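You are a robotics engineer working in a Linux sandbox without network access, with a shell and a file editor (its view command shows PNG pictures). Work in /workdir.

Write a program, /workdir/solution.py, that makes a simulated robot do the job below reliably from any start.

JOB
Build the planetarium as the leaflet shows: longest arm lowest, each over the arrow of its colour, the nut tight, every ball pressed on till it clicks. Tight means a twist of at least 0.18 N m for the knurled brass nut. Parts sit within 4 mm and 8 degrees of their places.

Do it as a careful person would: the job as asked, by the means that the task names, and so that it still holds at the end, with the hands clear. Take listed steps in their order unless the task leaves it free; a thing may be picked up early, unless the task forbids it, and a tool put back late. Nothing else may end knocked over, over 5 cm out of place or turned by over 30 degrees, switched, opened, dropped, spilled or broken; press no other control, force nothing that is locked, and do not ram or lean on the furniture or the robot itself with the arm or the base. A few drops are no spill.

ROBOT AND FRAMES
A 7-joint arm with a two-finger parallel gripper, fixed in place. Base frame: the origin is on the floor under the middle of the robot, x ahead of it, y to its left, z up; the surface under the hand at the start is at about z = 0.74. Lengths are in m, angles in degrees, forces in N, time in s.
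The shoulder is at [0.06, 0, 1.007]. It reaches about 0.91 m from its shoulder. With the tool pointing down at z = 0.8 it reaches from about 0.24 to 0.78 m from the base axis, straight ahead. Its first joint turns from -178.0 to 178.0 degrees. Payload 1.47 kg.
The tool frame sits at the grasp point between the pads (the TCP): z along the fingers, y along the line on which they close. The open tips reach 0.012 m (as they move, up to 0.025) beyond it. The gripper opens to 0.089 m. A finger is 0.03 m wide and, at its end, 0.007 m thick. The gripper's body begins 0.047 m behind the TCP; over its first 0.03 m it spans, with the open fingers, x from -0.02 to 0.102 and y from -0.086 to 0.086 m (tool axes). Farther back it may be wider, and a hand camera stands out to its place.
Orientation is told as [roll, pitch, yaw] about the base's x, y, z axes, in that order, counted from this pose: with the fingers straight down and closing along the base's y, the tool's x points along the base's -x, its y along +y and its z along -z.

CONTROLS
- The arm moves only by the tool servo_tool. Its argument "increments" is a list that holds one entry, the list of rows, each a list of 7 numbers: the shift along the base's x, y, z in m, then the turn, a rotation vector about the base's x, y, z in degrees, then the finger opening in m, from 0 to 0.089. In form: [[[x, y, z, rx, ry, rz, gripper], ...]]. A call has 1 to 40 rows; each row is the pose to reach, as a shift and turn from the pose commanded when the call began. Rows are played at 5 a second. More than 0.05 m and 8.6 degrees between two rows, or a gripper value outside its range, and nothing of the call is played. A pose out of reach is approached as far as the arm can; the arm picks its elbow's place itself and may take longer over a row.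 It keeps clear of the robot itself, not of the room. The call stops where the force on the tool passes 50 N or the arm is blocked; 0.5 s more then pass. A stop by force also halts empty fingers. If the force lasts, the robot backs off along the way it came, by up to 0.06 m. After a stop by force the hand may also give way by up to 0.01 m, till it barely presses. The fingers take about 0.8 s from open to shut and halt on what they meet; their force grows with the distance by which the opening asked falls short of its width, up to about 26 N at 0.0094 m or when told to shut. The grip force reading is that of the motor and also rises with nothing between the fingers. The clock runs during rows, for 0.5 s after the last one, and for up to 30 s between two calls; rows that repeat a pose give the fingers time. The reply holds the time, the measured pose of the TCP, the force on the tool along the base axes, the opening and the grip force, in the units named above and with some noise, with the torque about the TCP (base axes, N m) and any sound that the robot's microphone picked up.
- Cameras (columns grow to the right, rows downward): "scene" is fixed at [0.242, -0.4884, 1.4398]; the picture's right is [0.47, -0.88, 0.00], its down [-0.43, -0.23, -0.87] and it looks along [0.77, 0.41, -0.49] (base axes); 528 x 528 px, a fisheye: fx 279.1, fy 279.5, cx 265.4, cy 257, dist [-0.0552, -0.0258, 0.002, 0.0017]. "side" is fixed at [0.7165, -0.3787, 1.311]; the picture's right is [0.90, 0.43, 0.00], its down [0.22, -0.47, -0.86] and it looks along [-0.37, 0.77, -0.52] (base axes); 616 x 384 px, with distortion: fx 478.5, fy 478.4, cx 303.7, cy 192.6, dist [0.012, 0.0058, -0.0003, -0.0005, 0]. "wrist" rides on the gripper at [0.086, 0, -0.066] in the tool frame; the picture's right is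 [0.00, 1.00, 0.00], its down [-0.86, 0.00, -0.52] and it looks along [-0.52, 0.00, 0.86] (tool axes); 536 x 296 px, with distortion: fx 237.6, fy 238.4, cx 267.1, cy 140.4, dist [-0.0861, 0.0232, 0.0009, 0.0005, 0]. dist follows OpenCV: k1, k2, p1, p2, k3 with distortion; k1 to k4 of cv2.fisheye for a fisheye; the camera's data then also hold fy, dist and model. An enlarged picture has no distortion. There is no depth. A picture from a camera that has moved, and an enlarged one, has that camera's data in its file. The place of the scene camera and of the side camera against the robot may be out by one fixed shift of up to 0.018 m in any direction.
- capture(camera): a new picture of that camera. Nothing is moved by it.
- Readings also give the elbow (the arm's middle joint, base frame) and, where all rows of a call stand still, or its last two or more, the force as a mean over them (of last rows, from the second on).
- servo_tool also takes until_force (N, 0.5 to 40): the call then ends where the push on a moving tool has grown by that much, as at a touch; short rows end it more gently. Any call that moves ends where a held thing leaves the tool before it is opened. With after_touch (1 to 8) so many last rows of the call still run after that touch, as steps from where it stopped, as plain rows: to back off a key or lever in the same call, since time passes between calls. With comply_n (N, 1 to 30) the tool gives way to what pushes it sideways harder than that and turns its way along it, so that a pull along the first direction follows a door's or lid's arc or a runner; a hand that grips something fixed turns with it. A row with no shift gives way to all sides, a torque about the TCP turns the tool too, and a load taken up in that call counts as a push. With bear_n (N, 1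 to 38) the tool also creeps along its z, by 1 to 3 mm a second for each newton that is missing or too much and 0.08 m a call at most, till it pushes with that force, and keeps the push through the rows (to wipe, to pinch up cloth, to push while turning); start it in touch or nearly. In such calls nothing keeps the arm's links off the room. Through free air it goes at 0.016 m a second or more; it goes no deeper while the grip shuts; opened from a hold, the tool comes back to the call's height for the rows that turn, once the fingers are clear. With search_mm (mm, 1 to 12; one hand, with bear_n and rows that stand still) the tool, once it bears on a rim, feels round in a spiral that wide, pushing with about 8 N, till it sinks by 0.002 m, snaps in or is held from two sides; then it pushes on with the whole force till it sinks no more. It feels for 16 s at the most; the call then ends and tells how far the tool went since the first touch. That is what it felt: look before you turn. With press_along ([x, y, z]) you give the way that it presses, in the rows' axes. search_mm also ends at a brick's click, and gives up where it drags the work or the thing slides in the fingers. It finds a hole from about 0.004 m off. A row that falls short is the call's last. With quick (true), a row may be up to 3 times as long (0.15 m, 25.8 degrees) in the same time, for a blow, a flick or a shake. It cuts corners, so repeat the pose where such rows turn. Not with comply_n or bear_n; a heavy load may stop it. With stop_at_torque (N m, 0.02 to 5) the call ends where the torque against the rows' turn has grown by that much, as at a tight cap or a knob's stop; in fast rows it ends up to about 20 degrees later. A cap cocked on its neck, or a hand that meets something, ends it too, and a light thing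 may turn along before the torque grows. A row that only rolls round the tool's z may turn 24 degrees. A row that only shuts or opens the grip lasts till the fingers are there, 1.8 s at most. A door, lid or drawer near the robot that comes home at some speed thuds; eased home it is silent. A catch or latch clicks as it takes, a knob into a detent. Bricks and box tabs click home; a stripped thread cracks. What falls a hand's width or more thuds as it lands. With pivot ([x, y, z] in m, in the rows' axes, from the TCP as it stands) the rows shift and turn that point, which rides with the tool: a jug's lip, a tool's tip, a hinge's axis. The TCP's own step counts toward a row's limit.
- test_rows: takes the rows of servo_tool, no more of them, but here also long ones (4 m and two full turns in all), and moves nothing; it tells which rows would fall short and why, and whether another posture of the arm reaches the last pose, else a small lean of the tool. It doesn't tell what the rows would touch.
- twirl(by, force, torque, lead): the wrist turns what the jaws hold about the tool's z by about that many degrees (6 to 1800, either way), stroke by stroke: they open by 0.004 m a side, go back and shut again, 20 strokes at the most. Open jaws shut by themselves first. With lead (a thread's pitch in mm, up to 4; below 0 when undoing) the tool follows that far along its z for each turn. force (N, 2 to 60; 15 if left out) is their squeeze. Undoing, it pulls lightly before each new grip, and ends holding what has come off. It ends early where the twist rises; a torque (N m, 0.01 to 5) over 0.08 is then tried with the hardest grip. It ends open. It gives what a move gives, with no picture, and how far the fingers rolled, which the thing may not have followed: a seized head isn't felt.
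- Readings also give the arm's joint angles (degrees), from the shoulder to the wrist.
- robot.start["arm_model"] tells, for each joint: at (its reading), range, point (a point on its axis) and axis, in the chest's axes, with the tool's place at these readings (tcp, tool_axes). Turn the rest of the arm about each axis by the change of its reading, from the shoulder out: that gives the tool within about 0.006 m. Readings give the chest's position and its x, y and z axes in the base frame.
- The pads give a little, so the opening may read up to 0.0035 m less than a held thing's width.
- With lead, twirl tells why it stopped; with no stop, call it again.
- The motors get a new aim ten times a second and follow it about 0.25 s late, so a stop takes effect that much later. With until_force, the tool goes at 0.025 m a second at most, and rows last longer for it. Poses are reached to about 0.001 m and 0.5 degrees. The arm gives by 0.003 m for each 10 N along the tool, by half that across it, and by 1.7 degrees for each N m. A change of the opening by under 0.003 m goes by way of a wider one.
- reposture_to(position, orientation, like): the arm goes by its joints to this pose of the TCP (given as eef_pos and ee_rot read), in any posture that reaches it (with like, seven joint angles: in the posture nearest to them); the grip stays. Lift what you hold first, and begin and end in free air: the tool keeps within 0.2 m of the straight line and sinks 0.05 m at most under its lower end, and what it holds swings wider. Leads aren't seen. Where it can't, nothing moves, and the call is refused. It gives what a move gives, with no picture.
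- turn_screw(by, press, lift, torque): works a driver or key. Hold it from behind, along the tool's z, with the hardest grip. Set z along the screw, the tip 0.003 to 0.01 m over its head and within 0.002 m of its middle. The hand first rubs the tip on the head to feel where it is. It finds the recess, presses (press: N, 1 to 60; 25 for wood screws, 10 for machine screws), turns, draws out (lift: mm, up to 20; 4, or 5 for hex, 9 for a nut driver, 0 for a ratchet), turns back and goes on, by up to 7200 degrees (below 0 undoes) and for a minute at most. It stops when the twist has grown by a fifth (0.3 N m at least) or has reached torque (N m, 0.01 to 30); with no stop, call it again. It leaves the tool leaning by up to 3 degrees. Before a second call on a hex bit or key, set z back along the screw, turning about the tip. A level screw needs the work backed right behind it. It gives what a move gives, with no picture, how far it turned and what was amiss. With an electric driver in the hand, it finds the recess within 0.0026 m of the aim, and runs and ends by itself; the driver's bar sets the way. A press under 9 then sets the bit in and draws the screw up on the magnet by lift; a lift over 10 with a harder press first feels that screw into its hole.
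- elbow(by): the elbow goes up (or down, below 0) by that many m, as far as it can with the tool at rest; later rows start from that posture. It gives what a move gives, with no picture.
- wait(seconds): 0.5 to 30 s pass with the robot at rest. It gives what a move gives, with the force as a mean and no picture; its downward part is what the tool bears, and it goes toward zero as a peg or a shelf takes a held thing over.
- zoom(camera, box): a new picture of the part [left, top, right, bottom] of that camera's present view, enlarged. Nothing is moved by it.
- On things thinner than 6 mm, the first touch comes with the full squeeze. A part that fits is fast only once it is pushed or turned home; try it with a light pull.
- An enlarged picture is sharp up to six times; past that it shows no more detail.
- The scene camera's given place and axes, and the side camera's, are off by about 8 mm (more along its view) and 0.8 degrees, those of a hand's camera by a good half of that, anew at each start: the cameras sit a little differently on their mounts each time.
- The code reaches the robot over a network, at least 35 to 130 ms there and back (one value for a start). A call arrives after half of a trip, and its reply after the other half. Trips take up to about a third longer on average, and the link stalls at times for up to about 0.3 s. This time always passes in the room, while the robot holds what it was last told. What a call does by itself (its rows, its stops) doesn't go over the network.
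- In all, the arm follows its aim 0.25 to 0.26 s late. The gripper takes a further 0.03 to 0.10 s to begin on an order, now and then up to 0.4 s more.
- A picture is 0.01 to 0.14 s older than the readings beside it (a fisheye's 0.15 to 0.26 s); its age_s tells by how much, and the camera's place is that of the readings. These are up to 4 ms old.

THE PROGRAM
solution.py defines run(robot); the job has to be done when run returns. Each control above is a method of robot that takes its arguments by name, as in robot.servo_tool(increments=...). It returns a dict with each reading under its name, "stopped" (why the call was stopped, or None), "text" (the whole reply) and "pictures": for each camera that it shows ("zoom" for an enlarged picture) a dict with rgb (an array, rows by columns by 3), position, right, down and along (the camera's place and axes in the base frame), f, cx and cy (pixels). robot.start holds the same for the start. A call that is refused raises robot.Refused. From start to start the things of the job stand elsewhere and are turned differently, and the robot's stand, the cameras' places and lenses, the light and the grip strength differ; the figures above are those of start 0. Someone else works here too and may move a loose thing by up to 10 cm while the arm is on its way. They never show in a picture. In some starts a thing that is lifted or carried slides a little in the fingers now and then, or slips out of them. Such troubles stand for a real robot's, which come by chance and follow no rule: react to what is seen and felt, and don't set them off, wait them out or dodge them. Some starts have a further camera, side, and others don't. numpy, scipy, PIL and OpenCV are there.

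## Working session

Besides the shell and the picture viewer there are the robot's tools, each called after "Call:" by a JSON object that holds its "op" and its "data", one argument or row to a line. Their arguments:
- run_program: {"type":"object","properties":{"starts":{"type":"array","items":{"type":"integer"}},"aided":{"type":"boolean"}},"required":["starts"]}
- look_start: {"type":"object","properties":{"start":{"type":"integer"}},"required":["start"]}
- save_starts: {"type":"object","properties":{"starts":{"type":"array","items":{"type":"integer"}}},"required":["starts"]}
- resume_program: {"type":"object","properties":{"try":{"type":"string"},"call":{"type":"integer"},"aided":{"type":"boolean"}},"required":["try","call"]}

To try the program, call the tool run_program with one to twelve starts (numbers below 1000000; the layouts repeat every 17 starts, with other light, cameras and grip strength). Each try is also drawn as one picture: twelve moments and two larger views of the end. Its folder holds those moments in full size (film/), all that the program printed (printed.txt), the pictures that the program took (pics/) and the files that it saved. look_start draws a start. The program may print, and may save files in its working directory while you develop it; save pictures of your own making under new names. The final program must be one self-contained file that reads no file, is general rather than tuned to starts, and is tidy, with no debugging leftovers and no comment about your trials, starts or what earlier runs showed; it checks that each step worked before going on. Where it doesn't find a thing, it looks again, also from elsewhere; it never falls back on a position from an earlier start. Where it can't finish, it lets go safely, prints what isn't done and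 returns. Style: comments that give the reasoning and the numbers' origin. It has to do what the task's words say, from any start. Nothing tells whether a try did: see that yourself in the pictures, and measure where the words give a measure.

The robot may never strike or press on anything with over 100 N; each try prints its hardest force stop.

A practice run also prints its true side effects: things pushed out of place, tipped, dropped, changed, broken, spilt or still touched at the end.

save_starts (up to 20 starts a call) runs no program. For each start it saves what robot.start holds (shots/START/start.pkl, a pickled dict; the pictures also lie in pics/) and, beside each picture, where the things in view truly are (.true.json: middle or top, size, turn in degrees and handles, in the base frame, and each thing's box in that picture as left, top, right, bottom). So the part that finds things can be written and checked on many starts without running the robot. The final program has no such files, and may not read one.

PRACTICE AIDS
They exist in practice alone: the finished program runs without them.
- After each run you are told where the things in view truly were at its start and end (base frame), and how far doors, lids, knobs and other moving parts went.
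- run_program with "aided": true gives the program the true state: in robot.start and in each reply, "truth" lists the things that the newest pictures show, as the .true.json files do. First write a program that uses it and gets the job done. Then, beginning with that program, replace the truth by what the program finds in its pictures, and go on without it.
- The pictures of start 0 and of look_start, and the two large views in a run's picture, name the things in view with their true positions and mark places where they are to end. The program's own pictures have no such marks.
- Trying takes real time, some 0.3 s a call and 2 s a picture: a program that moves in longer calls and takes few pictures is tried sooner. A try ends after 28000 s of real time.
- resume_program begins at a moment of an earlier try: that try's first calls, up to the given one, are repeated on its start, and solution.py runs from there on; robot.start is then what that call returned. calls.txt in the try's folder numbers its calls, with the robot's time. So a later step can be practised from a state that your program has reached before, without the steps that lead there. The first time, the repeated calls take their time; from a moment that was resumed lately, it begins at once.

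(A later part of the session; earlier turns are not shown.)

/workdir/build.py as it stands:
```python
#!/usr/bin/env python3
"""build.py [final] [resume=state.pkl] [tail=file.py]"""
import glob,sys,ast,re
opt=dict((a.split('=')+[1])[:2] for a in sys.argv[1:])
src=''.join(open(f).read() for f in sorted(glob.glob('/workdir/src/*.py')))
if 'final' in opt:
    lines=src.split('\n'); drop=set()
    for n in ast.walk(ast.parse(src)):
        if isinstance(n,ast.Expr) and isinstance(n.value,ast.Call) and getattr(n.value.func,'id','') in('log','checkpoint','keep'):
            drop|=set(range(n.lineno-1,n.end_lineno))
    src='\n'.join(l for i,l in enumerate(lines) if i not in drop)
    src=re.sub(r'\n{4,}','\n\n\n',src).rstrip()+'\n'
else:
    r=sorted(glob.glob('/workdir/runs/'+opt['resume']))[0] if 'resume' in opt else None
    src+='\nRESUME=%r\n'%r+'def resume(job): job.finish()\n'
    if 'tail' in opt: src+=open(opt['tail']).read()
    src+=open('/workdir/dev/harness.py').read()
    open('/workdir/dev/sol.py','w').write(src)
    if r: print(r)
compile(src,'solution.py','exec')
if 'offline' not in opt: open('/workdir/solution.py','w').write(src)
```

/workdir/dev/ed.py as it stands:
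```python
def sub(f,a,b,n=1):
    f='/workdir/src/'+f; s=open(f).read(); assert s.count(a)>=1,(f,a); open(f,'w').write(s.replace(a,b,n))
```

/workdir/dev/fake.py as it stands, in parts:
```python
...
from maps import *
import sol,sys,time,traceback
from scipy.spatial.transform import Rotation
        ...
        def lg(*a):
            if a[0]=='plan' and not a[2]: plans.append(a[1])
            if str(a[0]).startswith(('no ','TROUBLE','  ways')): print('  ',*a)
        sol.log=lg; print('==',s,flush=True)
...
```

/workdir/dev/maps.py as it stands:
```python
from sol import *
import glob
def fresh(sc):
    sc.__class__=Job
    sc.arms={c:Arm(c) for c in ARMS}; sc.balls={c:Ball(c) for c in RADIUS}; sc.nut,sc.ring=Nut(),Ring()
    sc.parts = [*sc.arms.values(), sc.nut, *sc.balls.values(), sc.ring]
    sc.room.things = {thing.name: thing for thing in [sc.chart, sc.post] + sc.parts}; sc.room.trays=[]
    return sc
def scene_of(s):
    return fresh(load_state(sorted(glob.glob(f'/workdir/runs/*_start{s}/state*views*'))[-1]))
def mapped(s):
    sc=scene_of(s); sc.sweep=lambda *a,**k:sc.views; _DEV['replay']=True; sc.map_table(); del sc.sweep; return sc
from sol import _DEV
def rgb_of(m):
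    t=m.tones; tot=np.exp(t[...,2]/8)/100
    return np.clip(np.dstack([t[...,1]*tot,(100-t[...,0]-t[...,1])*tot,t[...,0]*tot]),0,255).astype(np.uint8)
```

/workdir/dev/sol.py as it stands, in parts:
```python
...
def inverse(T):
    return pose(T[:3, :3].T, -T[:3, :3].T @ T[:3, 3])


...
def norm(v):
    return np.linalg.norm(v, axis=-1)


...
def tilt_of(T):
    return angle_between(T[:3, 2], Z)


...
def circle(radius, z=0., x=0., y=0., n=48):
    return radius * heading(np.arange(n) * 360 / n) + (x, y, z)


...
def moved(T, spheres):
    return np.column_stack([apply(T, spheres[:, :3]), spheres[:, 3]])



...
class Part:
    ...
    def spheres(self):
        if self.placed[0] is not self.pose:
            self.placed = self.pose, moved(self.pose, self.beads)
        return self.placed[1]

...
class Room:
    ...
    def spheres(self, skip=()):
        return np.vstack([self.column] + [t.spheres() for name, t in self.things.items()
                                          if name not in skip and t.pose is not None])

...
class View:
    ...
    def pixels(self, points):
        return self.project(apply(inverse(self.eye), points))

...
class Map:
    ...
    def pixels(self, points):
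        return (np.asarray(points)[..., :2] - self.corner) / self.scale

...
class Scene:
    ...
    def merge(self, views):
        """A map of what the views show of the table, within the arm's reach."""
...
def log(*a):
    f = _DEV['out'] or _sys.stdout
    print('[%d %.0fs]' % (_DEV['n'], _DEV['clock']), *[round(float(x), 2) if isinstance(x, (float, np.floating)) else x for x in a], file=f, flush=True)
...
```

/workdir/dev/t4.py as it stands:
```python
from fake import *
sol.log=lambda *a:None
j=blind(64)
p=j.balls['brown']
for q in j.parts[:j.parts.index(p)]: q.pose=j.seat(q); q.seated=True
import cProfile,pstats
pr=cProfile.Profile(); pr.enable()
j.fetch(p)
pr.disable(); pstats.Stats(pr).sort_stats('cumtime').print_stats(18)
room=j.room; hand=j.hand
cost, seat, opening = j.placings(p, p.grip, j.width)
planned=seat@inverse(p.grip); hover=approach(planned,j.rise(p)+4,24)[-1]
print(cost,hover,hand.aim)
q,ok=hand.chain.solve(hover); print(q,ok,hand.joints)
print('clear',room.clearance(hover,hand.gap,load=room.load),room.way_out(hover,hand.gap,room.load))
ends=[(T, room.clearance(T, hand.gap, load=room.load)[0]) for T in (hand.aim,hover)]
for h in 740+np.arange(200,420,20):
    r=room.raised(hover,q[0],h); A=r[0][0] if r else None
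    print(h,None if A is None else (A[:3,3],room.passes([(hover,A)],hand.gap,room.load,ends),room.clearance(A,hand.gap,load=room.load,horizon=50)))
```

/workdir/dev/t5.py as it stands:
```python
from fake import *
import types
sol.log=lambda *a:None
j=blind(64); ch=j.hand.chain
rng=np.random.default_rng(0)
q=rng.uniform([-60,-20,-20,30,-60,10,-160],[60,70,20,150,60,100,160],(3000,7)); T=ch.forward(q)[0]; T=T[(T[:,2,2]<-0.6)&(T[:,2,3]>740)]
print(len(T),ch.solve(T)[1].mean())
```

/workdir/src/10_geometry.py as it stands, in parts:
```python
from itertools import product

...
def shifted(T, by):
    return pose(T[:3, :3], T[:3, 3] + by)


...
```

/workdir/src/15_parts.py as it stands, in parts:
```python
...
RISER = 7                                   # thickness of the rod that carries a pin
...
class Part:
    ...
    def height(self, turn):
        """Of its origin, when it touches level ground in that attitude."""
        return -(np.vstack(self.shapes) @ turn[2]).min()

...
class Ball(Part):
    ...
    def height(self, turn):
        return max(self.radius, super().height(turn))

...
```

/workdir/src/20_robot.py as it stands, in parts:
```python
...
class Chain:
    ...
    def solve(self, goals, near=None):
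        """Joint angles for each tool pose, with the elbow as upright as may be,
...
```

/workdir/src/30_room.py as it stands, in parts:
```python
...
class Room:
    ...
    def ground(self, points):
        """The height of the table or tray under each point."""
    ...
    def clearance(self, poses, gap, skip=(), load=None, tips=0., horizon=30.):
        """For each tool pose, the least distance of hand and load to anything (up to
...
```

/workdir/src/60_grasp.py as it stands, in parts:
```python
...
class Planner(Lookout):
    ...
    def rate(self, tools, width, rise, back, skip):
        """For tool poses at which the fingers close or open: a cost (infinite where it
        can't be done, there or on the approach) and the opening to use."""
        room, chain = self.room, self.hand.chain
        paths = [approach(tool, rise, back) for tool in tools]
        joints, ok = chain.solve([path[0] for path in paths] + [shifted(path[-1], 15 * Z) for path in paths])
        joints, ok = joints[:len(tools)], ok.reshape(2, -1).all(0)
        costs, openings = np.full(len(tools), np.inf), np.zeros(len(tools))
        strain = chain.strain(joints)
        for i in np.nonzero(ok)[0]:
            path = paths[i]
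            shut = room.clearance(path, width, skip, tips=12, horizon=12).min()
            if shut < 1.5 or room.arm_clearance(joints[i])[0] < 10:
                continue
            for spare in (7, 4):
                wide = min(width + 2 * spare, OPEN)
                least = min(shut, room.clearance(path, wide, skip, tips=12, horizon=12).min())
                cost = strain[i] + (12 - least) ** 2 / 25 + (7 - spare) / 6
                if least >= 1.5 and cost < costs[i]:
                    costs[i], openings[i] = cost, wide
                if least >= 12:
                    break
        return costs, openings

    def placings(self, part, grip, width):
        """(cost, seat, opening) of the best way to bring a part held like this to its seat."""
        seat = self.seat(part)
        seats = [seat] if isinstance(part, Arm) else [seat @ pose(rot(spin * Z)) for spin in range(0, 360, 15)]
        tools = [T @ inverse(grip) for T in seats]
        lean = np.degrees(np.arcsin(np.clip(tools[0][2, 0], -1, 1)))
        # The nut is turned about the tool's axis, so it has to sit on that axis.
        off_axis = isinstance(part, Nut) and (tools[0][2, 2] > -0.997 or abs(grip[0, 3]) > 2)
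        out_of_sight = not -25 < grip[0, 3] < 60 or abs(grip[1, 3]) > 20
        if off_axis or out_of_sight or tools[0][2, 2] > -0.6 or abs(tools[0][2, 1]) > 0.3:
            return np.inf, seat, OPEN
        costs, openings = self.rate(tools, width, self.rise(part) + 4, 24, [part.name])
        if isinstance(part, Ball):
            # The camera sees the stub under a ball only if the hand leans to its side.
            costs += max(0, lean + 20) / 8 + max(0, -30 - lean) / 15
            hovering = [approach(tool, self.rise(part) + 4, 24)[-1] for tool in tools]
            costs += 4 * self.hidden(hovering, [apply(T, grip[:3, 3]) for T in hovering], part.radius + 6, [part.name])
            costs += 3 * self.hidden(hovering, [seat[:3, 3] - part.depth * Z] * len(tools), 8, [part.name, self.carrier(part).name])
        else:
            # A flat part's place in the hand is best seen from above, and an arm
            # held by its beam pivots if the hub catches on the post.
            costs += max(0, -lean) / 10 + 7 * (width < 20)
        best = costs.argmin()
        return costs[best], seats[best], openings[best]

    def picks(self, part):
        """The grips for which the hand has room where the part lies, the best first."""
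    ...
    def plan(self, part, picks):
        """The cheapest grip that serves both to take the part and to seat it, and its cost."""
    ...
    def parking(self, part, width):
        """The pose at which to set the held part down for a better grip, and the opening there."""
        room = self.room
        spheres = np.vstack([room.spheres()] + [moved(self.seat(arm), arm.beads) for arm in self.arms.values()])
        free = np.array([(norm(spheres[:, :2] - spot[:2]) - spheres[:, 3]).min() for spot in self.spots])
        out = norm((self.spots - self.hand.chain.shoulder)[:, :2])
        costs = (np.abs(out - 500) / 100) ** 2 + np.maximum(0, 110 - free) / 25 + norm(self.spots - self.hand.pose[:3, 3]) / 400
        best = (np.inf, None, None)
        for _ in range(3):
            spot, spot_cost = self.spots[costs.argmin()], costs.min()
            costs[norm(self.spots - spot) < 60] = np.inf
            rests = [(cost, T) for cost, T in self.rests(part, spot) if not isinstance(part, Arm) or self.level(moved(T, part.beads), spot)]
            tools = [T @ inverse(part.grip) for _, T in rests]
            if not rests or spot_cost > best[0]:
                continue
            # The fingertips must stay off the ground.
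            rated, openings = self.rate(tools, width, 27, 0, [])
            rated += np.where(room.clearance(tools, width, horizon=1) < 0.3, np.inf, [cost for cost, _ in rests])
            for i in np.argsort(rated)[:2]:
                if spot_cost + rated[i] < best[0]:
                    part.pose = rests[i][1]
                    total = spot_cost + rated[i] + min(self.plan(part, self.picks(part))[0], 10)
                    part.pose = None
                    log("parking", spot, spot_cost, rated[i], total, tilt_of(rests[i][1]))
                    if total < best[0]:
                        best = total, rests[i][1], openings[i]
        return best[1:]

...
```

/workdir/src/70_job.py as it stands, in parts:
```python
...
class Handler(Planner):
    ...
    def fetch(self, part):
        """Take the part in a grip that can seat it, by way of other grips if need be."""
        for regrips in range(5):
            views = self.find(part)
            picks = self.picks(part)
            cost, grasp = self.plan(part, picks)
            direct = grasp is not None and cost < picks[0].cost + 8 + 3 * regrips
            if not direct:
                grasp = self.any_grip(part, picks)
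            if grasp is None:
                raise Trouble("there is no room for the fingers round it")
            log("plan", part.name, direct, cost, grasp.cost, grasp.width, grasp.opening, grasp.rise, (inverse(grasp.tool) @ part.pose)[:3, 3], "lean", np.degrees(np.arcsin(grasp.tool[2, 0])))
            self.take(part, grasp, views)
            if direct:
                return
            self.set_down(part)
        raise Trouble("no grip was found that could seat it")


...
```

```bash
cd /workdir/dev && python3 - <<'E'
from ed import sub
sub('10_geometry.py','from itertools import product','from itertools import islice, product')
sub('60_grasp.py','''        joints, ok = chain.solve([path[0] for path in paths] + [shifted(path[-1], 15 * Z) for path in paths])
        joints, ok = joints[:len(tools)], ok.reshape(2, -1).all(0)
        costs, openings = np.full(len(tools), np.inf), np.zeros(len(tools))
        strain = chain.strain(joints)
''','''        joints, ok = chain.solve([path[0] for path in paths])
        over, ok_over = chain.solve([shifted(path[-1], 15 * Z) for path in paths], joints)
        ok &= ok_over
        costs, openings = np.full(len(tools), np.inf), np.zeros(len(tools))
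        strain = np.maximum(chain.strain(joints), chain.strain(over))
''')
E
cd .. && python3 build.py && cd dev && python3 t4.py | cut -c1-150 | head -50; python3 t5.py
```

```text
         1428774 function calls (1428766 primitive calls) in 11.147 seconds

   Ordered by: cumulative time
   List reduced from 287 to 18 due to restriction <18>

   ncalls  tottime  percall  cumtime  percall filename:lineno(function)
        1    0.000    0.000   11.147   11.147 /workdir/dev/sol.py:2028(fetch)
       27    0.045    0.002    7.407    0.274 /workdir/dev/sol.py:1771(rate)
        1    0.007    0.007    4.906    4.906 /workdir/dev/sol.py:1852(plan)
     1686    2.087    0.001    4.880    0.003 /workdir/dev/sol.py:570(clearance)
       26    0.022    0.001    4.828    0.186 /workdir/dev/sol.py:1796(placings)
       96    0.788    0.008    4.793    0.050 /workdir/dev/sol.py:397(solve)
        1    0.016    0.016    4.358    4.358 /workdir/dev/sol.py:1821(picks)
     2612    1.037    0.000    1.547    0.001 /workdir/dev/sol.py:383(forward)
        2    0.000    0.000    1.488    0.744 /workdir/dev/sol.py:678(travel)
        2    0.000    0.000    1.449    0.725 /workdir/dev/sol.py:693(cross)
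    68101    1.332    0.000    1.332    0.000 {method 'reduce' of 'numpy.ufunc' objects}
     2511    0.422    0.000    1.147    0.000 /workdir/dev/sol.py:29(rotvec)
     2967    0.378    0.000    0.998    0.000 /workdir/dev/sol.py:561(ground)
        1    0.000    0.000    0.978    0.978 /workdir/dev/fake.py:42(find)
        1    0.000    0.000    0.978    0.978 /workdir/dev/sol.py:1516(look_down_on)
        1    0.001    0.001    0.977    0.977 /workdir/dev/sol.py:1497(vantage)
        2    0.001    0.001    0.941    0.471 /workdir/dev/sol.py:656(route)
        1    0.000    0.000    0.905    0.905 /workdir/dev/fake.py:47(take)


4.077527558401623 [[  0.98  -0.    -0.17 691.77]
 [ -0.    -1.    -0.   134.48]
 [ -0.17   0.    -0.98 937.27]
 [  0.     0.     0.     1.  ]] [[   0.85    0.5    -0.15  473.94]
 [   0.49   -0.87   -0.09 -216.26]
 [  -0.17    0.     -0.98  816.73]
 [   0.      0.      0.      1.  ]]
[[11.25 53.11  0.   41.06  1.95 95.64 11.28]] [ True] [-24.49  16.05   0.   122.46 -10.99  47.87 -46.65]
clear [5.29] []
940 (array([691.77, 134.48, 937.27]), True, array([5.29]))
960 (array([691.77, 134.48, 960.  ]), True, array([12.03]))
980 (array([677.1 , 131.35, 980.  ]), False, array([19.44]))
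1000 (array([ 677.1 ,  131.35, 1000.  ]), False, array([36.13]))
1020 (array([ 691.77,  134.48, 1020.  ]), True, array([50.]))
1040 (array([ 691.77,  134.48, 1040.  ]), True, array([50.]))
1060 (array([ 691.77,  134.48, 1060.  ]), True, array([50.]))
1080 (array([ 691.77,  134.48, 1080.  ]), True, array([50.]))
1100 (array([ 691.77,  134.48, 1100.  ]), True, array([50.]))
1120 (array([ 691.77,  134.48, 1120.  ]), True, array([50.]))
1140 (array([ 667.32,  129.27, 1140.  ]), True, array([50.]))
1298 0.9992295839753467
```

```bash
cd /workdir/dev && (timeout 400 python3 fake.py 64 > /tmp/p1.txt 2>&1 & timeout 400 python3 fake.py 27 > /tmp/p2.txt 2>&1; wait; cat /tmp/p1.txt /tmp/p2.txt)
```

```text
== 64
  regrasps ['blue arm', 'blue arm', 'brown arm'] sim 629 real 196 carry 227s, height pct [124.92 172.45 228.42 320.  ]
== 27
blue arm: there is no place to set it down
   TROUBLE blue arm there is no place to set it down
blue arm: there is no place to set it down
   TROUBLE blue arm there is no place to set it down
blue arm: there is no place to set it down
   TROUBLE blue arm there is no place to set it down
blue arm: there is no place to set it down
   TROUBLE blue arm there is no place to set it down
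blue arm: there is no place to set it down
   TROUBLE blue arm there is no place to set it down
blue arm: there is no place to set it down
   TROUBLE blue arm there is no place to set it down
blue arm: there is no place to set it down
   TROUBLE blue arm there is no place to set it down
blue arm: there is no place to set it down
   TROUBLE blue arm there is no place to set it down
blue arm: there is no place to set it down
   TROUBLE blue arm there is no place to set it down
Traceback (most recent call last):
  File "/workdir/dev/fake.py", line 70, in <module>
    j.clear_site(); j.finish(); j.stand_clear()
                    ~~~~~~~~^^
  File "/workdir/dev/sol.py", line 2241, in finish
    self.fit_on(part)
    ~~~~~~~~~~~^^^^^^
  File "/workdir/dev/sol.py", line 2223, in fit_on
    raise Trouble(f"the {part.name} could not be fitted")
sol.Trouble: the blue arm could not be fitted

  regrasps ['blue arm'] sim 36 real 43 carry 9s, height pct [35.35 61.85 65.19 68.11]
```

```bash
cd /workdir/dev && cat > t3.py <<'E'
from maps import *
import sol,sys
L=sol.log; sol.log=lambda *a:None
ims=[]
for s in map(int,sys.argv[1:]):
    sc=mapped(s)
    m=sc.merge(scene_of(s).views)
    img=rgb_of(m).copy()
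    for p in sc.spots: cv2.circle(img,tuple(int(v) for v in m.pixels(p)),2,(255,255,255),-1)
    for x,y,z,r in sc.room.spheres(): cv2.circle(img,tuple(int(v) for v in m.pixels((x,y))),int(r/1.5),(0,0,255) if z>760 else (255,0,0),1)
    ims.append(cv2.resize(img,None,fx=.6,fy=.6,interpolation=cv2.INTER_AREA))
h=max(i.shape[0] for i in ims)
cv2.imwrite('../v/a.png',np.hstack([np.pad(i,((0,h-i.shape[0]),(0,0),(0,0))) for i in ims]))
E
python3 t3.py 27 64
```

```text
(no output)
```

View /workdir/v/a.png

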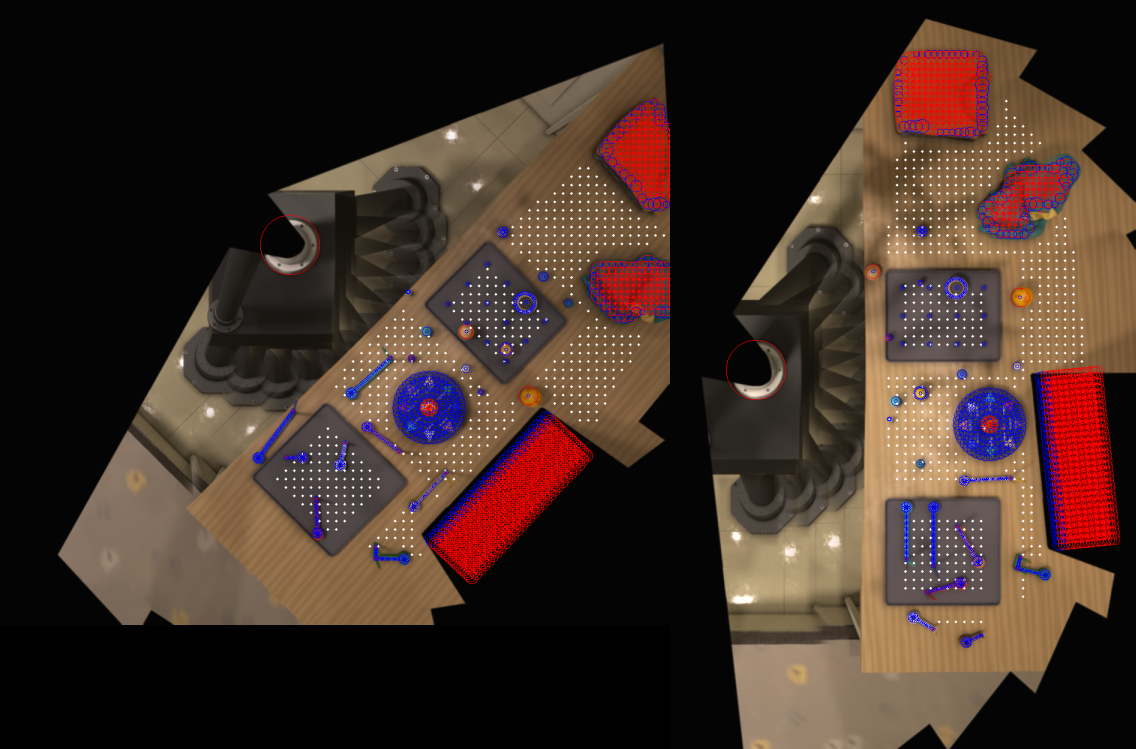

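```bash
cd /workdir/dev && python3 - <<'E'
from ed import sub
s=open('../src/60_grasp.py').read()
i=s.index('        best = (np.inf, None, None)\n        for _ in range(3):')
s=s[:i]+'''        best, weighed = (np.inf, None, None), 0
        while costs.min() < best[0] - 3 and weighed < 8:
            spot, spot_cost = self.spots[costs.argmin()], costs.min()
            costs[norm(self.spots - spot) < 40] = np.inf
            rests = [(cost, T) for cost, T in self.rests(part, spot) if self.level(moved(T, part.beads), spot)]
            if not rests:
                continue
            tools = [T @ inverse(part.grip) for _, T in rests]
            rated, openings = self.rate(tools, width, 27, 0, [])
            # The fingertips must stay off the ground.
            rated += np.where(room.clearance(tools, width, horizon=1) < 0.3, np.inf, [cost for cost, _ in rests])
            for i in np.argsort(rated)[:2]:
                if spot_cost + rated[i] < best[0] - 3:
                    part.pose = rests[i][1]
                    total = spot_cost + rated[i] + min(self.plan(part, self.picks(part))[0], 12)
                    part.pose, weighed = None, weighed + 1
                    log("parking", spot, spot_cost, rated[i], total, tilt_of(rests[i][1]))
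                    if total < best[0]:
                        best = total, rests[i][1], openings[i]
        return best[1:]

    def level(self, spheres, spot):
        """Whether spheres lie over free table or tray of the spot's height."""
        others = self.room.spheres()
        return ((self.room.ground(spheres[:, :3] + circle(10, n=4)[:, None]) == spot[2]).all()
                and norm(spheres[:, None, :2] - self.spots[:, :2]).min(1).max() < 35
                and (norm(spheres[:, None, :3] - others[:, :3]) - others[:, 3] - spheres[:, 3:]).min() > 12)
'''
open('../src/60_grasp.py','w').write(s)
E
cd .. && python3 build.py && cd dev && sed -i "s/if str(a\[0\]).startswith(('no ','TROUBLE','  ways')): print('  ',\*a)/if str(a[0]).startswith(('no ','TROUBLE','  ways')+(('parking','plan') if os.environ.get('V') else ())): print('  ',*a,flush=True)/; s/^import sol,sys,time,traceback/import sol,sys,time,traceback,os/" fake.py && (V=1 timeout 100 python3 fake.py 27 > /tmp/p1.txt 2>&1 & V=1 timeout 100 python3 fake.py 64 > /tmp/p2.txt 2>&1; wait; head -30 /tmp/p1.txt /tmp/p2.txt | cut -c1-170)
```

```text
==> /tmp/p1.txt <==
== 27
   parking [279.05 584.68 746.29] 2.8118234054087847 0.00016327687271877394 5.4840581498641345 0.0
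   plan blue arm False 10.856847097262165 1.0002373134109181 10 24.0 42 [70.    0.   25.87] lean 3.8825130388958945e-19
   parking [258.05 437.68 740.29] 2.667904687928445 4.907683165320745 18.70364497590662 0.0
   parking [258.05 395.68 740.29] 3.8630911971567023 2.299347585472931 18.071758274077773 0.0
   parking [237.05 542.68 746.29] 3.923051913116538 0.00017256946295626915 15.904186793316972 0.0
   parking [ 90.05 584.68 746.29] 3.937151486998913 2.3530602741784303 18.290211761177343 0.0
   parking [300.05 458.68 740.29] 4.09010025291 0.00017254988430092364 14.522164478509977 0.0
   parking [300.05 458.68 740.29] 4.09010025291 1.30568815487971 17.39578840778971 0.0
   parking [ 678.05 -108.32  740.29] 4.234514298654486 0.00017255099690103323 14.666578536689165 0.0
   parking [ 678.05 -108.32  740.29] 4.234514298654486 0.00017255807267730716 14.66657855200966 0.0
   plan blue arm True 10.43189167571563 1.1200001327755946 10 24.0 42 [47.    0.   26.05] lean 1.7655625192200634e-31
   plan teal arm True 5.989988903004278 2.8312361566533797 28 42.0 42 [-15.14   0.    27.27] lean 39.99998083970926
   plan yellow arm True 5.582262767855099 2.3844455092619103 28 42.0 42 [-14.35   0.    27.33] lean 32.99999999684482
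   plan orange arm True 3.286492829157064 1.2802096360943396e-07 28 42.0 42 [ 0.    0.   25.97] lean -3.531125038440127e-31
   plan red arm True 3.748387079234895 1.7125899751813978 28 42.0 42 [-2.07  0.   28.97] lean 14.999998645813418

==> /tmp/p2.txt <==
== 64
   plan blue arm False inf 0.002141421027983403 28 42.0 42 [-0.    0.   25.97] lean 0.0
   parking [411.41 271.96 740.14] 2.6971606918326696 4.9731322592207076e-08 14.697160741563993 0.0
   parking [ 411.41 -463.04  740.14] 2.6980440836633983 4.604033308989567e-08 13.60148666787404 0.0
   parking [ 411.41 -463.04  740.14] 2.6980440836633983 7.569253453103965e-08 13.129730757186655 0.0
   parking [474.41 145.96 740.14] 2.8348114247244673 9.135487349432578e-08 13.26649810707292 0.0
   parking [516.41 187.96 740.14] 3.0212122383719 0.05074749248041198 13.758661228530345 0.0
   parking [516.41 187.96 740.14] 3.0212122383719 0.44032334602003315 14.237382492544318 0.0
   parking [ 411.41 -421.04  740.14] 3.275784744915412 4.505661474955724e-09 14.620959889368319 0.0
   parking [ 411.41 -421.04  740.14] 3.275784744915412 3.438439659186596e-08 13.784800528479172 0.0
   plan blue arm True 10.431686597830723 1.1200000094681342 10 24.0 42 [47.    0.   26.05] lean 0.0
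   plan teal arm True 5.904620451638834 2.466930271033376 28 42.0 42 [-15.14   0.    26.67] lean 39.999993051544756
   plan yellow arm True 8.883889986467775 1.5441014074654875 10 24.0 42 [47.   -0.   26.29] lean 0.0
   plan orange arm True 4.503785572365233 1.485428945009899 28 42.0 42 [-12.07  -0.    26.99] lean 14.999999009242808
   plan red arm True 4.536953481011808 1.3421602855742962 28 42.0 42 [-12.07  -0.    26.66] lean 14.99999998494221
   plan green arm True 9.894055427346139 2.8940297997197786 7 21.0 42 [50.66 10.39 80.24] lean 32.99999453155537
   plan white arm True 4.800226314470019 1.885555295650471 28 42.0 42 [-12.07   0.    27.14] lean 14.999999490814144
```

```bash
cd /workdir/dev && python3 - <<'E'
from ed import sub
sub('70_job.py','cost < picks[0].cost + 8 + 3 * regrips','cost < picks[0].cost + (12 if isinstance(part, Arm) else 8) + 3 * regrips')
sub('60_grasp.py','7 * (width < 20)','7 * (width < 20) + 7 * (width == RISER)')
E
cd .. && python3 build.py
```

```text
(no output)
```

Call:
{"op": "run_program", "data": {
  "starts": [49,60,81,45,44,36]
}}

```text
start 49: the program ran to its end; ended at 1518 s after 834 calls; force stops 0; side effects: none; picture: runs/022_start49/film.png
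truly, at the start (base frame, m): star chart base middle [0.526, 0.038, 0.809], turned -89.0 degrees; blue planet arm middle [0.361, 0.066, 0.793], turned -117.0 degrees; teal planet arm middle [0.413, 0.289, 0.793], turned 137.0 degrees; yellow planet arm middle [0.675, 0.246, 0.781], turned 97.0 degrees; flat planet ring middle [0.509, -0.305, 0.758], turned -90.0 degrees; orange planet arm middle [0.544, 0.175, 0.775], turned -170.0 degrees; red planet arm middle [0.695, 0.459, 0.769], turned -34.0 degrees; green planet arm middle [0.547, 0.431, 0.771], turned 177.0 degrees; white planet arm middle [0.36, 0.428, 0.763], turned -59.0 degrees; brown planet arm middle [0.405, 0.589, 0.751], turned 56.0 degrees; blue planet middle [0.465, -0.044, 0.751], turned -5.0 degrees; teal planet middle [0.319, -0.375, 0.754], turned -133.0 degrees; yellow planet middle [0.657, -0.036, 0.757], turned 89.0 degrees; orange planet middle [0.561, -0.098, 0.76], turned 98.0 degrees; red planet middle [0.348, -0.157, 0.754], turned 154.0 degrees; green planet middle [0.519, -0.406, 0.75], turned 13.0 degrees
truly, at the end (base frame, m): star chart base middle [0.526, 0.038, 0.809], turned -89.0 degrees; blue planet arm middle [0.575, -0.01, 0.827], turned -44.0 degrees; teal planet arm middle [0.525, 0.099, 0.833], turned 91.0 degrees; yellow planet arm middle [0.489, -0.001, 0.839], turned -134.0 degrees; flat planet ring middle [0.445, -0.046, 0.894], turned -30.0 degrees; orange planet arm middle [0.572, 0.038, 0.845], turned 1.0 degrees; red planet arm middle [0.499, 0.064, 0.851], turned 136.0 degrees; green planet arm middle [0.536, 0.007, 0.859], turned -89.0 degrees; white planet arm middle [0.542, 0.055, 0.863], turned 46.0 degrees; brown planet arm middle [0.51, 0.038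, 0.869], turned -179.0 degrees; blue planet middle [0.63, -0.064, 0.889], turned 12.0 degrees; teal planet middle [0.524, 0.169, 0.889], turned -87.0 degrees; yellow planet middle [0.446, -0.046, 0.892], turned 135.0 degrees; orange planet middle [0.627, 0.038, 0.895], turned -173.0 degrees; red planet middle [0.465, 0.098, 0.884], turned 44.0 degrees; green planet middle [0.527, -0.033, 0.886], turned -125.0 degrees
nut: it did not come up
moon: it did not click
moon: it is not seen in the hand
moon: it is not seen in the hand
yellow planet: it did not click
The planetarium is built.

start 60: the program ran to its end; ended at 879 s after 565 calls; force stops 0; side effects: none; picture: runs/022_start60/film.png
truly, at the start (base frame, m): star chart base middle [0.58, 0.057, 0.809], turned 2.0 degrees; blue planet arm middle [0.403, 0.262, 0.799], turned 90.0 degrees; teal planet arm middle [0.645, 0.323, 0.787], turned 72.0 degrees; yellow planet arm middle [0.539, 0.247, 0.787], turned 90.0 degrees; flat planet ring middle [0.459, -0.355, 0.758], turned -90.0 degrees; orange planet arm middle [0.416, -0.003, 0.775], turned -103.0 degrees; red planet arm middle [0.331, 0.329, 0.775], turned 76.0 degrees; green planet arm middle [0.421, 0.531, 0.765], turned -126.0 degrees; white planet arm middle [0.307, 0.522, 0.757], turned -114.0 degrees; brown planet arm middle [0.339, 0.222, 0.757], turned -41.0 degrees; blue planet middle [0.601, -0.096, 0.754], turned -26.0 degrees; teal planet middle [0.363, -0.484, 0.752], turned 25.0 degrees; yellow planet middle [0.355, -0.146, 0.757], turned -148.0 degrees; orange planet middle [0.375, -0.315, 0.766], turned 156.0 degrees; red planet middle [0.255, -0.156, 0.75], turned 10.0 degrees; green planet middle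 [0.428, -0.138, 0.752], turned 178.0 degrees
truly, at the end (base frame, m): star chart base middle [0.51, 0.468, 0.818], turned 2.0 degrees; blue planet arm middle [0.557, 0.52, 0.83], turned 47.0 degrees; teal planet arm middle [0.449, 0.472, 0.842], turned 179.0 degrees; yellow planet arm middle [0.55, 0.437, 0.851], turned -41.0 degrees; flat planet ring middle [0.459, -0.355, 0.758], turned -90.0 degrees; orange planet arm middle [0.51, 0.518, 0.849], turned 90.0 degrees; red planet arm middle [0.483, 0.445, 0.862], turned -134.0 degrees; green planet arm middle [0.541, 0.484, 0.866], turned 1.0 degrees; white planet arm middle [0.493, 0.49, 0.87], turned 136.0 degrees; brown planet arm middle [0.51, 0.459, 0.879], turned -89.0 degrees; blue planet middle [0.601, -0.096, 0.754], turned -26.0 degrees; teal planet middle [0.363, -0.484, 0.752], turned 25.0 degrees; yellow planet middle [0.355, -0.146, 0.757], turned -148.0 degrees; orange planet middle [0.375, -0.315, 0.766], turned 156.0 degrees; red planet middle [0.255, -0.156, 0.75], turned 10.0 degrees; green planet middle [0.428, -0.138, 0.752], turned 178.0 degrees
blue arm: it can't be seated in this grip
green arm: it is no longer there
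nut: it did not screw down
nut: the star chart was not found
nut: there is no room for the fingers round it
nut: there is no room for the fingers round it
nut: there is no room for the fingers round it
nut: there is no room for the fingers round it
nut: there is no room for the fingers round it
nut: there is no room for the fingers round it
nut: there is no room for the fingers round it
Stopped, as the nut could not be fitted. Not fitted: nut, sun, red planet, green planet, white planet, brown planet, moon, blue planet, teal planet, yellow planet, orange planet, ring

start 81: the program ran to its end; ended at 581 s after 270 calls; force stops 0; side effects: none; picture: runs/022_start81/film.png
truly, at the start (base frame, m): star chart base middle [0.643, 0.136, 0.809], turned 88.0 degrees; blue planet arm middle [0.503, 0.412, 0.799], turned 90.0 degrees; teal planet arm middle [0.435, 0.404, 0.793], turned 90.0 degrees; yellow planet arm middle [0.633, 0.274, 0.781], turned -3.0 degrees; flat planet ring middle [0.559, -0.205, 0.758], turned -90.0 degrees; orange planet arm middle [0.59, 0.438, 0.781], turned -121.0 degrees; red planet arm middle [0.533, 0.543, 0.775], turned 164.0 degrees; green planet arm middle [0.754, 0.495, 0.765], turned -167.0 degrees; white planet arm middle [0.473, 0.631, 0.757], turned 30.0 degrees; brown planet arm middle [0.599, 0.674, 0.751], turned -25.0 degrees; blue planet middle [0.574, 0.011, 0.754], turned 4.0 degrees; teal planet middle [0.409, 0.078, 0.754], turned 161.0 degrees; yellow planet middle [0.471, 0.058, 0.757], turned 65.0 degrees; orange planet middle [0.353, -0.247, 0.76], turned -40.0 degrees; red planet middle [0.392, -0.082, 0.756], turned -173.0 degrees; green planet middle [0.47, 0.234, 0.752], turned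 -59.0 degrees
truly, at the end (base frame, m): star chart base middle [0.643, 0.136, 0.809], turned 88.0 degrees; blue planet arm middle [0.594, 0.188, 0.823], turned 133.0 degrees; teal planet arm middle [0.43, 0.438, 0.793], turned 90.0 degrees; yellow planet arm middle [0.633, 0.274, 0.781], turned -3.0 degrees; flat planet ring middle [0.559, -0.205, 0.758], turned -90.0 degrees; orange planet arm middle [0.59, 0.438, 0.781], turned -121.0 degrees; red planet arm middle [0.533, 0.543, 0.775], turned 164.0 degrees; green planet arm middle [0.754, 0.495, 0.765], turned -167.0 degrees; white planet arm middle [0.473, 0.631, 0.757], turned 30.0 degrees; brown planet arm middle [0.599, 0.674, 0.751], turned -25.0 degrees; blue planet middle [0.574, 0.011, 0.754], turned 4.0 degrees; teal planet middle [0.409, 0.078, 0.754], turned 161.0 degrees; yellow planet middle [0.471, 0.058, 0.757], turned 65.0 degrees; orange planet middle [0.353, -0.247, 0.76], turned -40.0 degrees; red planet middle [0.392, -0.082, 0.756], turned -173.0 degrees; green planet middle [0.47, 0.234, 0.752], turned -59.0 degrees
blue arm: it can't be seated in this grip
blue arm: it is no longer there
blue arm: it is not seen in the hand
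teal arm: the hand did not get there
teal arm: the hand did not get there
teal arm: the hand did not get there
teal arm: the hand did not get there
teal arm: the hand did not get there
teal arm: the hand did not get there
teal arm: the hand did not get there
teal arm: the hand did not get there
teal arm: the hand did not get there
Stopped, as the teal arm could not be fitted. Not fitted: teal arm, yellow arm, orange arm, red arm, green arm, white arm, brown arm, nut, sun, red planet, green planet, white planet, brown planet, moon, blue planet, teal planet, yellow planet, orange planet, ring

start 45: the program ran to its end; ended at 1065 s after 540 calls; force stops 0; side effects: none; picture: runs/022_start45/film.png
truly, at the start (base frame, m): star chart base middle [0.534, -0.095, 0.809], turned -120.0 degrees; blue planet arm middle [0.447, 0.168, 0.799], turned -56.0 degrees; teal planet arm middle [0.634, 0.153, 0.787], turned 100.0 degrees; yellow planet arm middle [0.55, 0.137, 0.787], turned 90.0 degrees; flat planet ring middle [0.457, -0.468, 0.758], turned -90.0 degrees; orange planet arm middle [0.278, -0.037, 0.775], turned 100.0 degrees; red planet arm middle [0.247, 0.218, 0.769], turned -96.0 degrees; green planet arm middle [0.592, 0.323, 0.765], turned 123.0 degrees; white planet arm middle [0.419, 0.299, 0.763], turned 10.0 degrees; brown planet arm middle [0.511, 0.418, 0.751], turned 33.0 degrees; blue planet middle [0.535, -0.541, 0.754], turned -177.0 degrees; teal planet middle [0.333, -0.48, 0.76], turned -160.0 degrees; yellow planet middle [0.266, -0.201, 0.757], turned 1.0 degrees; orange planet middle [0.315, -0.554, 0.76], turned 175.0 degrees; red planet middle [0.604, -0.404, 0.75], turned -32.0 degrees; green planet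 middle [0.247, -0.499, 0.752], turned 174.0 degrees
truly, at the end (base frame, m): star chart base middle [0.534, -0.095, 0.809], turned -120.0 degrees; blue planet arm middle [0.552, -0.161, 0.827], turned -75.0 degrees; teal planet arm middle [0.564, -0.042, 0.833], turned 60.0 degrees; yellow planet arm middle [0.482, -0.109, 0.839], turned -165.0 degrees; flat planet ring middle [0.457, -0.468, 0.758], turned -90.0 degrees; orange planet arm middle [0.574, -0.118, 0.845], turned -29.0 degrees; red planet arm middle [0.524, -0.058, 0.851], turned 105.0 degrees; green planet arm middle [0.527, -0.127, 0.859], turned -120.0 degrees; white planet arm middle [0.556, -0.089, 0.863], turned 14.0 degrees; brown planet arm middle [0.52, -0.087, 0.869], turned 150.0 degrees; blue planet middle [0.535, -0.541, 0.754], turned -177.0 degrees; teal planet middle [0.333, -0.48, 0.76], turned -160.0 degrees; yellow planet middle [0.266, -0.201, 0.757], turned 1.0 degrees; orange planet middle [0.315, -0.554, 0.76], turned 175.0 degrees; red planet middle [0.604, -0.404, 0.75], turned -32.0 degrees; green planet middle [0.247, -0.499, 0.752], turned 174.0 degrees
blue arm: it can't be seated in this grip
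sun: the fingers met something on the way down
sun: the fingers met something on the way down
sun: the fingers met something on the way down
sun: the fingers met something on the way down
sun: the fingers met something on the way down
sun: the fingers met something on the way down
sun: the fingers met something on the way down
sun: the fingers met something on the way down
sun: the fingers met something on the way down
Stopped, as the sun could not be fitted. Not fitted: sun, red planet, green planet, white planet, brown planet, moon, blue planet, teal planet, yellow planet, orange planet, ring

start 44: the program ran to its end; ended at 918 s after 452 calls; force stops 0; side effects: none; picture: runs/022_start44/film.png
truly, at the start (base frame, m): star chart base middle [0.407, 0.406, 0.809], turned -45.0 degrees; blue planet arm middle [0.021, 0.478, 0.793], turned -53.0 degrees; teal planet arm middle [0.258, 0.33, 0.787], turned -42.0 degrees; yellow planet arm middle [0.406, 0.615, 0.781], turned -47.0 degrees; flat planet ring middle [0.646, 0.144, 0.758], turned -45.0 degrees; orange planet arm middle [0.289, 0.483, 0.775], turned 37.0 degrees; red planet arm middle [0.126, 0.682, 0.775], turned -93.0 degrees; green planet arm middle [0.314, 0.774, 0.765], turned -179.0 degrees; white planet arm middle [0.189, 0.527, 0.763], turned -77.0 degrees; brown planet arm middle [0.075, 0.532, 0.757], turned 180.0 degrees; blue planet middle [0.692, 0.079, 0.754], turned -8.0 degrees; teal planet middle [0.402, 0.216, 0.754], turned -100.0 degrees; yellow planet middle [0.599, 0.262, 0.761], turned 30.0 degrees; orange planet middle [0.501, 0.217, 0.766], turned 71.0 degrees; red planet middle [0.363, 0.283, 0.75], turned -125.0 degrees; green planet middle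 [0.755, 0.145, 0.752], turned -65.0 degrees
truly, at the end (base frame, m): star chart base middle [0.407, 0.407, 0.809], turned -45.0 degrees; blue planet arm middle [0.475, 0.408, 0.827], turned 1.0 degrees; teal planet arm middle [0.363, 0.449, 0.833], turned 136.0 degrees; yellow planet arm middle [0.408, 0.353, 0.839], turned -89.0 degrees; flat planet ring middle [0.646, 0.144, 0.758], turned -45.0 degrees; orange planet arm middle [0.439, 0.44, 0.845], turned 46.0 degrees; red planet arm middle [0.368, 0.406, 0.851], turned -180.0 degrees; green planet arm middle [0.436, 0.392, 0.859], turned -44.0 degrees; white planet arm middle [0.406, 0.43, 0.863], turned 90.0 degrees; brown planet arm middle [0.395, 0.396, 0.869], turned -135.0 degrees; blue planet middle [0.692, 0.079, 0.754], turned -8.0 degrees; teal planet middle [0.402, 0.216, 0.754], turned -100.0 degrees; yellow planet middle [0.599, 0.262, 0.761], turned 30.0 degrees; orange planet middle [0.501, 0.217, 0.766], turned 71.0 degrees; red planet middle [0.363, 0.283, 0.75], turned -125.0 degrees; green planet middle [0.755, 0.145, 0.752], turned -65.0 degrees
red planet: the hand did not get there
red planet: the hand did not get there
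red planet: the hand did not get there
red planet: the hand did not get there
red planet: the hand did not get there
red planet: the hand did not get there
red planet: the hand did not get there
red planet: the hand did not get there
red planet: the hand did not get there
Stopped, as the red planet could not be fitted. Not fitted: red planet, green planet, white planet, brown planet, moon, blue planet, teal planet, yellow planet, orange planet, ring

start 36: the program ran to its end; ended at 1780 s after 987 calls; force stops 0; side effects: none; picture: runs/022_start36/film.png
truly, at the start (base frame, m): star chart base middle [0.632, -0.011, 0.809], turned -90.0 degrees; blue planet arm middle [0.649, 0.113, 0.793], turned -1.0 degrees; teal planet arm middle [0.471, 0.129, 0.787], turned -170.0 degrees; yellow planet arm middle [0.745, 0.286, 0.781], turned 101.0 degrees; flat planet ring middle [0.609, -0.355, 0.758], turned -90.0 degrees; orange planet arm middle [0.464, 0.03, 0.775], turned 156.0 degrees; red planet arm middle [0.649, 0.523, 0.769], turned 12.0 degrees; green planet arm middle [0.66, 0.387, 0.771], turned -91.0 degrees; white planet arm middle [0.454, 0.536, 0.757], turned -77.0 degrees; brown planet arm middle [0.609, 0.234, 0.757], turned -65.0 degrees; blue planet middle [0.45, -0.263, 0.76], turned 158.0 degrees; teal planet middle [0.404, -0.114, 0.754], turned -125.0 degrees; yellow planet middle [0.514, -0.198, 0.763], turned 149.0 degrees; orange planet middle [0.459, -0.435, 0.759], turned -26.0 degrees; red planet middle [0.587, -0.264, 0.756], turned 152.0 degrees; green planet middle [0.562, -0.133, 0.752], turned 178.0 degrees
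truly, at the end (base frame, m): star chart base middle [0.631, -0.012, 0.809], turned -90.0 degrees; blue planet arm middle [0.679, -0.061, 0.827], turned -45.0 degrees; teal planet arm middle [0.631, 0.049, 0.833], turned 90.0 degrees; yellow planet arm middle [0.593, -0.05, 0.839], turned -135.0 degrees; flat planet ring middle [0.548, -0.094, 0.894], turned 15.0 degrees; orange planet arm middle [0.677, -0.012, 0.845], turned 0.0 degrees; red planet arm middle [0.604, 0.015, 0.851], turned 135.0 degrees; green planet arm middle [0.641, -0.043, 0.859], turned -90.0 degrees; white planet arm middle [0.647, 0.005, 0.863], turned 44.0 degrees; brown planet arm middle [0.615, -0.012, 0.869], turned 180.0 degrees; blue planet middle [0.734, -0.115, 0.889], turned 36.0 degrees; teal planet middle [0.631, 0.119, 0.889], turned -64.0 degrees; yellow planet middle [0.549, -0.094, 0.892], turned 135.0 degrees; orange planet middle [0.732, -0.012, 0.895], turned 36.0 degrees; red planet middle [0.57, 0.049, 0.884], turned 47.0 degrees; green planet middle [0.631, -0.083, 0.886], turned -137.0 degrees
nut: there is no place to set it down
nut: there is no place to set it down
nut: there is no place to set it down
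nut: there is no place to set it down
nut: there is no place to set it down
nut: there is no place to set it down
yellow planet: it did not click
yellow planet: it did not click
yellow planet: it did not click
yellow planet: it did not click
yellow planet: it did not click
yellow planet: it did not click
yellow planet: it did not click
orange planet: the hand did not get there
orange planet: the hand did not get there
orange planet: the hand did not get there
The planetarium is built.
```

```bash
cd /workdir; cat dev/lg.sh; grep -n "TROUBLE" runs/022_start60/out.txt | head -5; awk '/plan nut/{f=1} f' runs/022_start60/out.txt | cut -c1-260 | head -70
```

```text
#!/bin/bash
# lg.sh RUN FROM TO [maxlines]
awk -v a=$2 -v b=$3 '{n=substr($1,2)+0; if(substr($1,1,1)!="[" || (n>=a && n<=b)) print}' /workdir/runs/$1/out.txt | grep -v -e ' cand ' -e reposture -e 'at grasp' -e 'fingers rolled' | sed 's/; the commanded pose.*//; s/the force on the tool changed by as much as was asked/force/; s/<servo_tool> //; s/  */ /g; s/\[ /[/g; s/ \]/]/g' | cut -c1-${5:-200} | head -${4:-60}
127:[103 152s] TROUBLE blue arm it can't be seated in this grip
220:[240 379s] TROUBLE green arm it is no longer there
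293:[356 667s] TROUBLE nut it did not screw down
316:[408 736s] TROUBLE nut the star chart was not found
361:[530 839s] TROUBLE nut there is no room for the fingers round it
[329 509s] plan nut True 2.75 0.45 30 44.0 42 [ 0.    0.   25.87] lean 0.0
[332 516s] confirm nut 1.0 [353.98  61.29 742.02] [ 0.31 -0.69  0.72] [ 0.01  0.   -0.  ]
[332 516s] confirm nut 0.96 [353.81  61.53 741.89] [-0.17  0.24 -0.13] [-0.01 -0.    0.  ]
[334 519s]   lower [ 0.39 -0.53  0.43] [-0.17 -0.19  0.22]
[335 520s]   at grasp [-0.31  0.17 -0.67] [0.7 0.1 0.7]
[336 522s]   shut 28.4 [-0.09  0.08  0.54]
[339 530s]   reposture [ 10.5   8.7  -4.7  97.8   0.9  73.3 -86.2] 4.7
[341 532s] grip nut 0.98 [ 0.58  0.03 25.77] [0.04 0.03 0.36] [-0.02 -0.24 -0.  ] 28.4
[342 532s] chart 0.99 [580.04  56.84 740.43] [ 0.12 -0.06  0.  ] [-0.   -0.    0.02]
[346 537s]   over seat [-0.16 -0.07 12.21] 0.4
[347 538s]   <servo_tool> stopped in row 5: the force on the tool changed by as much as was asked; the commanded pose now lies on the row's line, as far along as the tool got
[347 538s]   lower [-0.06  0.03  4.21] [ 0.2  0.7 -0.3]
[348 601s]   <twirl> fingers rolled: 1080.0 strokes: 7
[349 601s] chart 1.0 [580.17  57.11 740.44] [0.13 0.27 0.  ] [ 0.    0.   -0.02]
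[350 601s] twirled [0.04 1.13 4.71] 43.9 nut 4.53 0.97
[352 664s]   <twirl> fingers rolled: 970.0 strokes: 6
[353 664s] chart 1.0 [580.15  57.02 740.43] [-0.01 -0.09 -0.  ] [-0.   -0.   -0.01]
[354 664s] twirled [0.34 0.83 2.01] 43.9 nut 1.51 0.0
[356 667s] TROUBLE nut it did not screw down
[360 672s] review []
[361 672s] confirm nut 0.96 [580.07  57.49 872.01] [-0.08  0.47  0.07] [-0.  0. -0.]
[361 672s] plan nut True 3.99 1.69 30 44.0 42 [-0.    0.   25.87] lean 0.0
[362 682s]   reposture [   3.3   11.6    3.4  107.1   -0.9   61.5 -115. ] 3.4
[364 683s] confirm nut 0.96 [580.15  56.98 872.23] [ 0.09 -0.52  0.23] [-0. -0.  0.]
[364 683s] confirm nut 0.95 [579.97  57.34 872.59] [-0.19  0.36  0.36] [-0.01 -0.    0.  ]
[367 688s]   lower [0.63 0.26 0.14] [ 0.05  0.21 -0.04]
[368 689s]   at grasp [-0.17  0.16  0.24] [-0.4 -0.5 -0.2]
[369 691s]   shut 29.4 [-1.22  0.95  0.4 ]
[373 697s] grip nut 0.96 [-0.45 -0.01 28.82] [ 0.06 -0.01  2.7 ] [ 0.02 -0.31 -0.  ] 28.4
[374 697s] chart 0.13 [577.47  55.69 740.43] [-2.68 -1.33 -0.  ] [0.   0.   0.37]
[374 697s] chart 0.19 [585.05  63.07 740.43] [4.89 6.05 0.  ] [ 0.   -0.    0.22]
[378 700s] chart 0.19 [579.37  53.8  740.43] [-0.78 -3.22  0.  ] [ 0.   -0.   -0.16]
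[378 700s] chart 0.23 [582.21  48.86 740.43] [ 2.05 -8.16  0.  ] [-0.    0.   -0.19]
[389 711s]   <reposture_to> heard: thud stopped: the held thing left the tool; the commanded pose is now the measured one
[389 711s]   reposture [  13.3   11.8    4.7   82.9   13.7   87.9 -103.8] 4.7
[393 717s]   reposture [  66.6   12.3    0.8   83.9   15.2   87.9 -104.7] 0.8
[396 721s]   reposture [  16.    12.3    1.3   83.9   15.4   88.  -105.1] 0.82
[397 723s]   reposture [ -31.5   12.3   -1.6   84.    16.    88.1 -105.5] 1.57
[403 730s]   reposture [ -81.5   12.3   -1.6   84.    15.9   88.1 -105.6] 1.6
[405 732s] REFUSED reposture_to it found no way there; nothing moved
[405 732s] no way to [ -25.16  518.25 1078.59]
[408 736s] TROUBLE nut the star chart was not found
[412 740s] review ['nut']
[413 740s] confirm nut 0.0 [ -30.31 -515.99  740.53] [-0.21 -0.    0.  ] [ 0. -0. -0.]
[414 742s]   reposture [-124.5   12.3   -4.1   84.1   16.4   87.9 -105.7] 4.1
[425 748s]    cand nut [ 232.68 -723.65  740.53] 0.19 0.05 1
[425 748s]    cand nut [ 233.03 -697.87  740.51] 0.28 0.05 1
[425 748s]    cand nut [ 239.57 -936.74  740.56] 0.13 0.05 1
[425 748s]    cand nut [ 225.35 -767.56  740.44] 0.19 0.04 1
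[434 757s]   reposture [ -48.7   11.9   -1.2   84.6   15.8   87.4 -105.3] 1.2
[458 772s]   reposture [  32.6   12.1    2.    84.2   15.    87.6 -104.9] 2.0
[469 779s]    cand nut [ 552.62 -229.24  746.7 ] 0.37 0.42 1
[469 779s]    cand nut [565.47 421.74 749.07] 0.41 0.38 1
[469 779s]    cand nut [612.55 431.14 740.51] 0.36 0.37 1
[469 779s]    cand nut [ 558.67 -219.36  746.54] 0.3 0.36 1
[469 779s] found nut [565.47 421.74 749.07] -0.0 0.28
[469 779s] lead nut 0.24 [612.55 431.14 740.51]
[470 784s]   reposture [ 31.8  39.5   4.1  56.9   9.5  82.8 -86.4] 4.1
[472 786s] review ['nut']
[472 786s]    cand nut [558.52 420.55 746.5 ] 0.39 0.47 1
[472 786s]    cand nut [515.22 453.71 740.52] 0.45 0.29 1
[472 786s]    cand nut [585.55 381.03 740.58] 0.31 0.18 1
[472 786s]    cand nut [591.96 401.17 740.55] 0.29 0.17 1
[473 786s] confirm nut 0.31 [570.72 419.52 749.11] [ 5.26 -2.23  0.04] [ 0.  0. -0.]
[476 790s] review ['nut']
[476 790s]    cand nut [426.13 454.66 740.43] 0.57 0.47 1
[476 790s]    cand nut [519.6  446.34 740.61] 0.47 0.39 1
[476 790s]    cand nut [559.91 412.41 746.5 ] 0.47 0.36 1
[476 790s]    cand nut [457.96 474.7  740.58] 0.5 0.25 1
[477 790s] confirm nut 0.32 [606.95 432.14 740.51] [-5.6  1.   0. ] [ 0. -0.  0.]
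```

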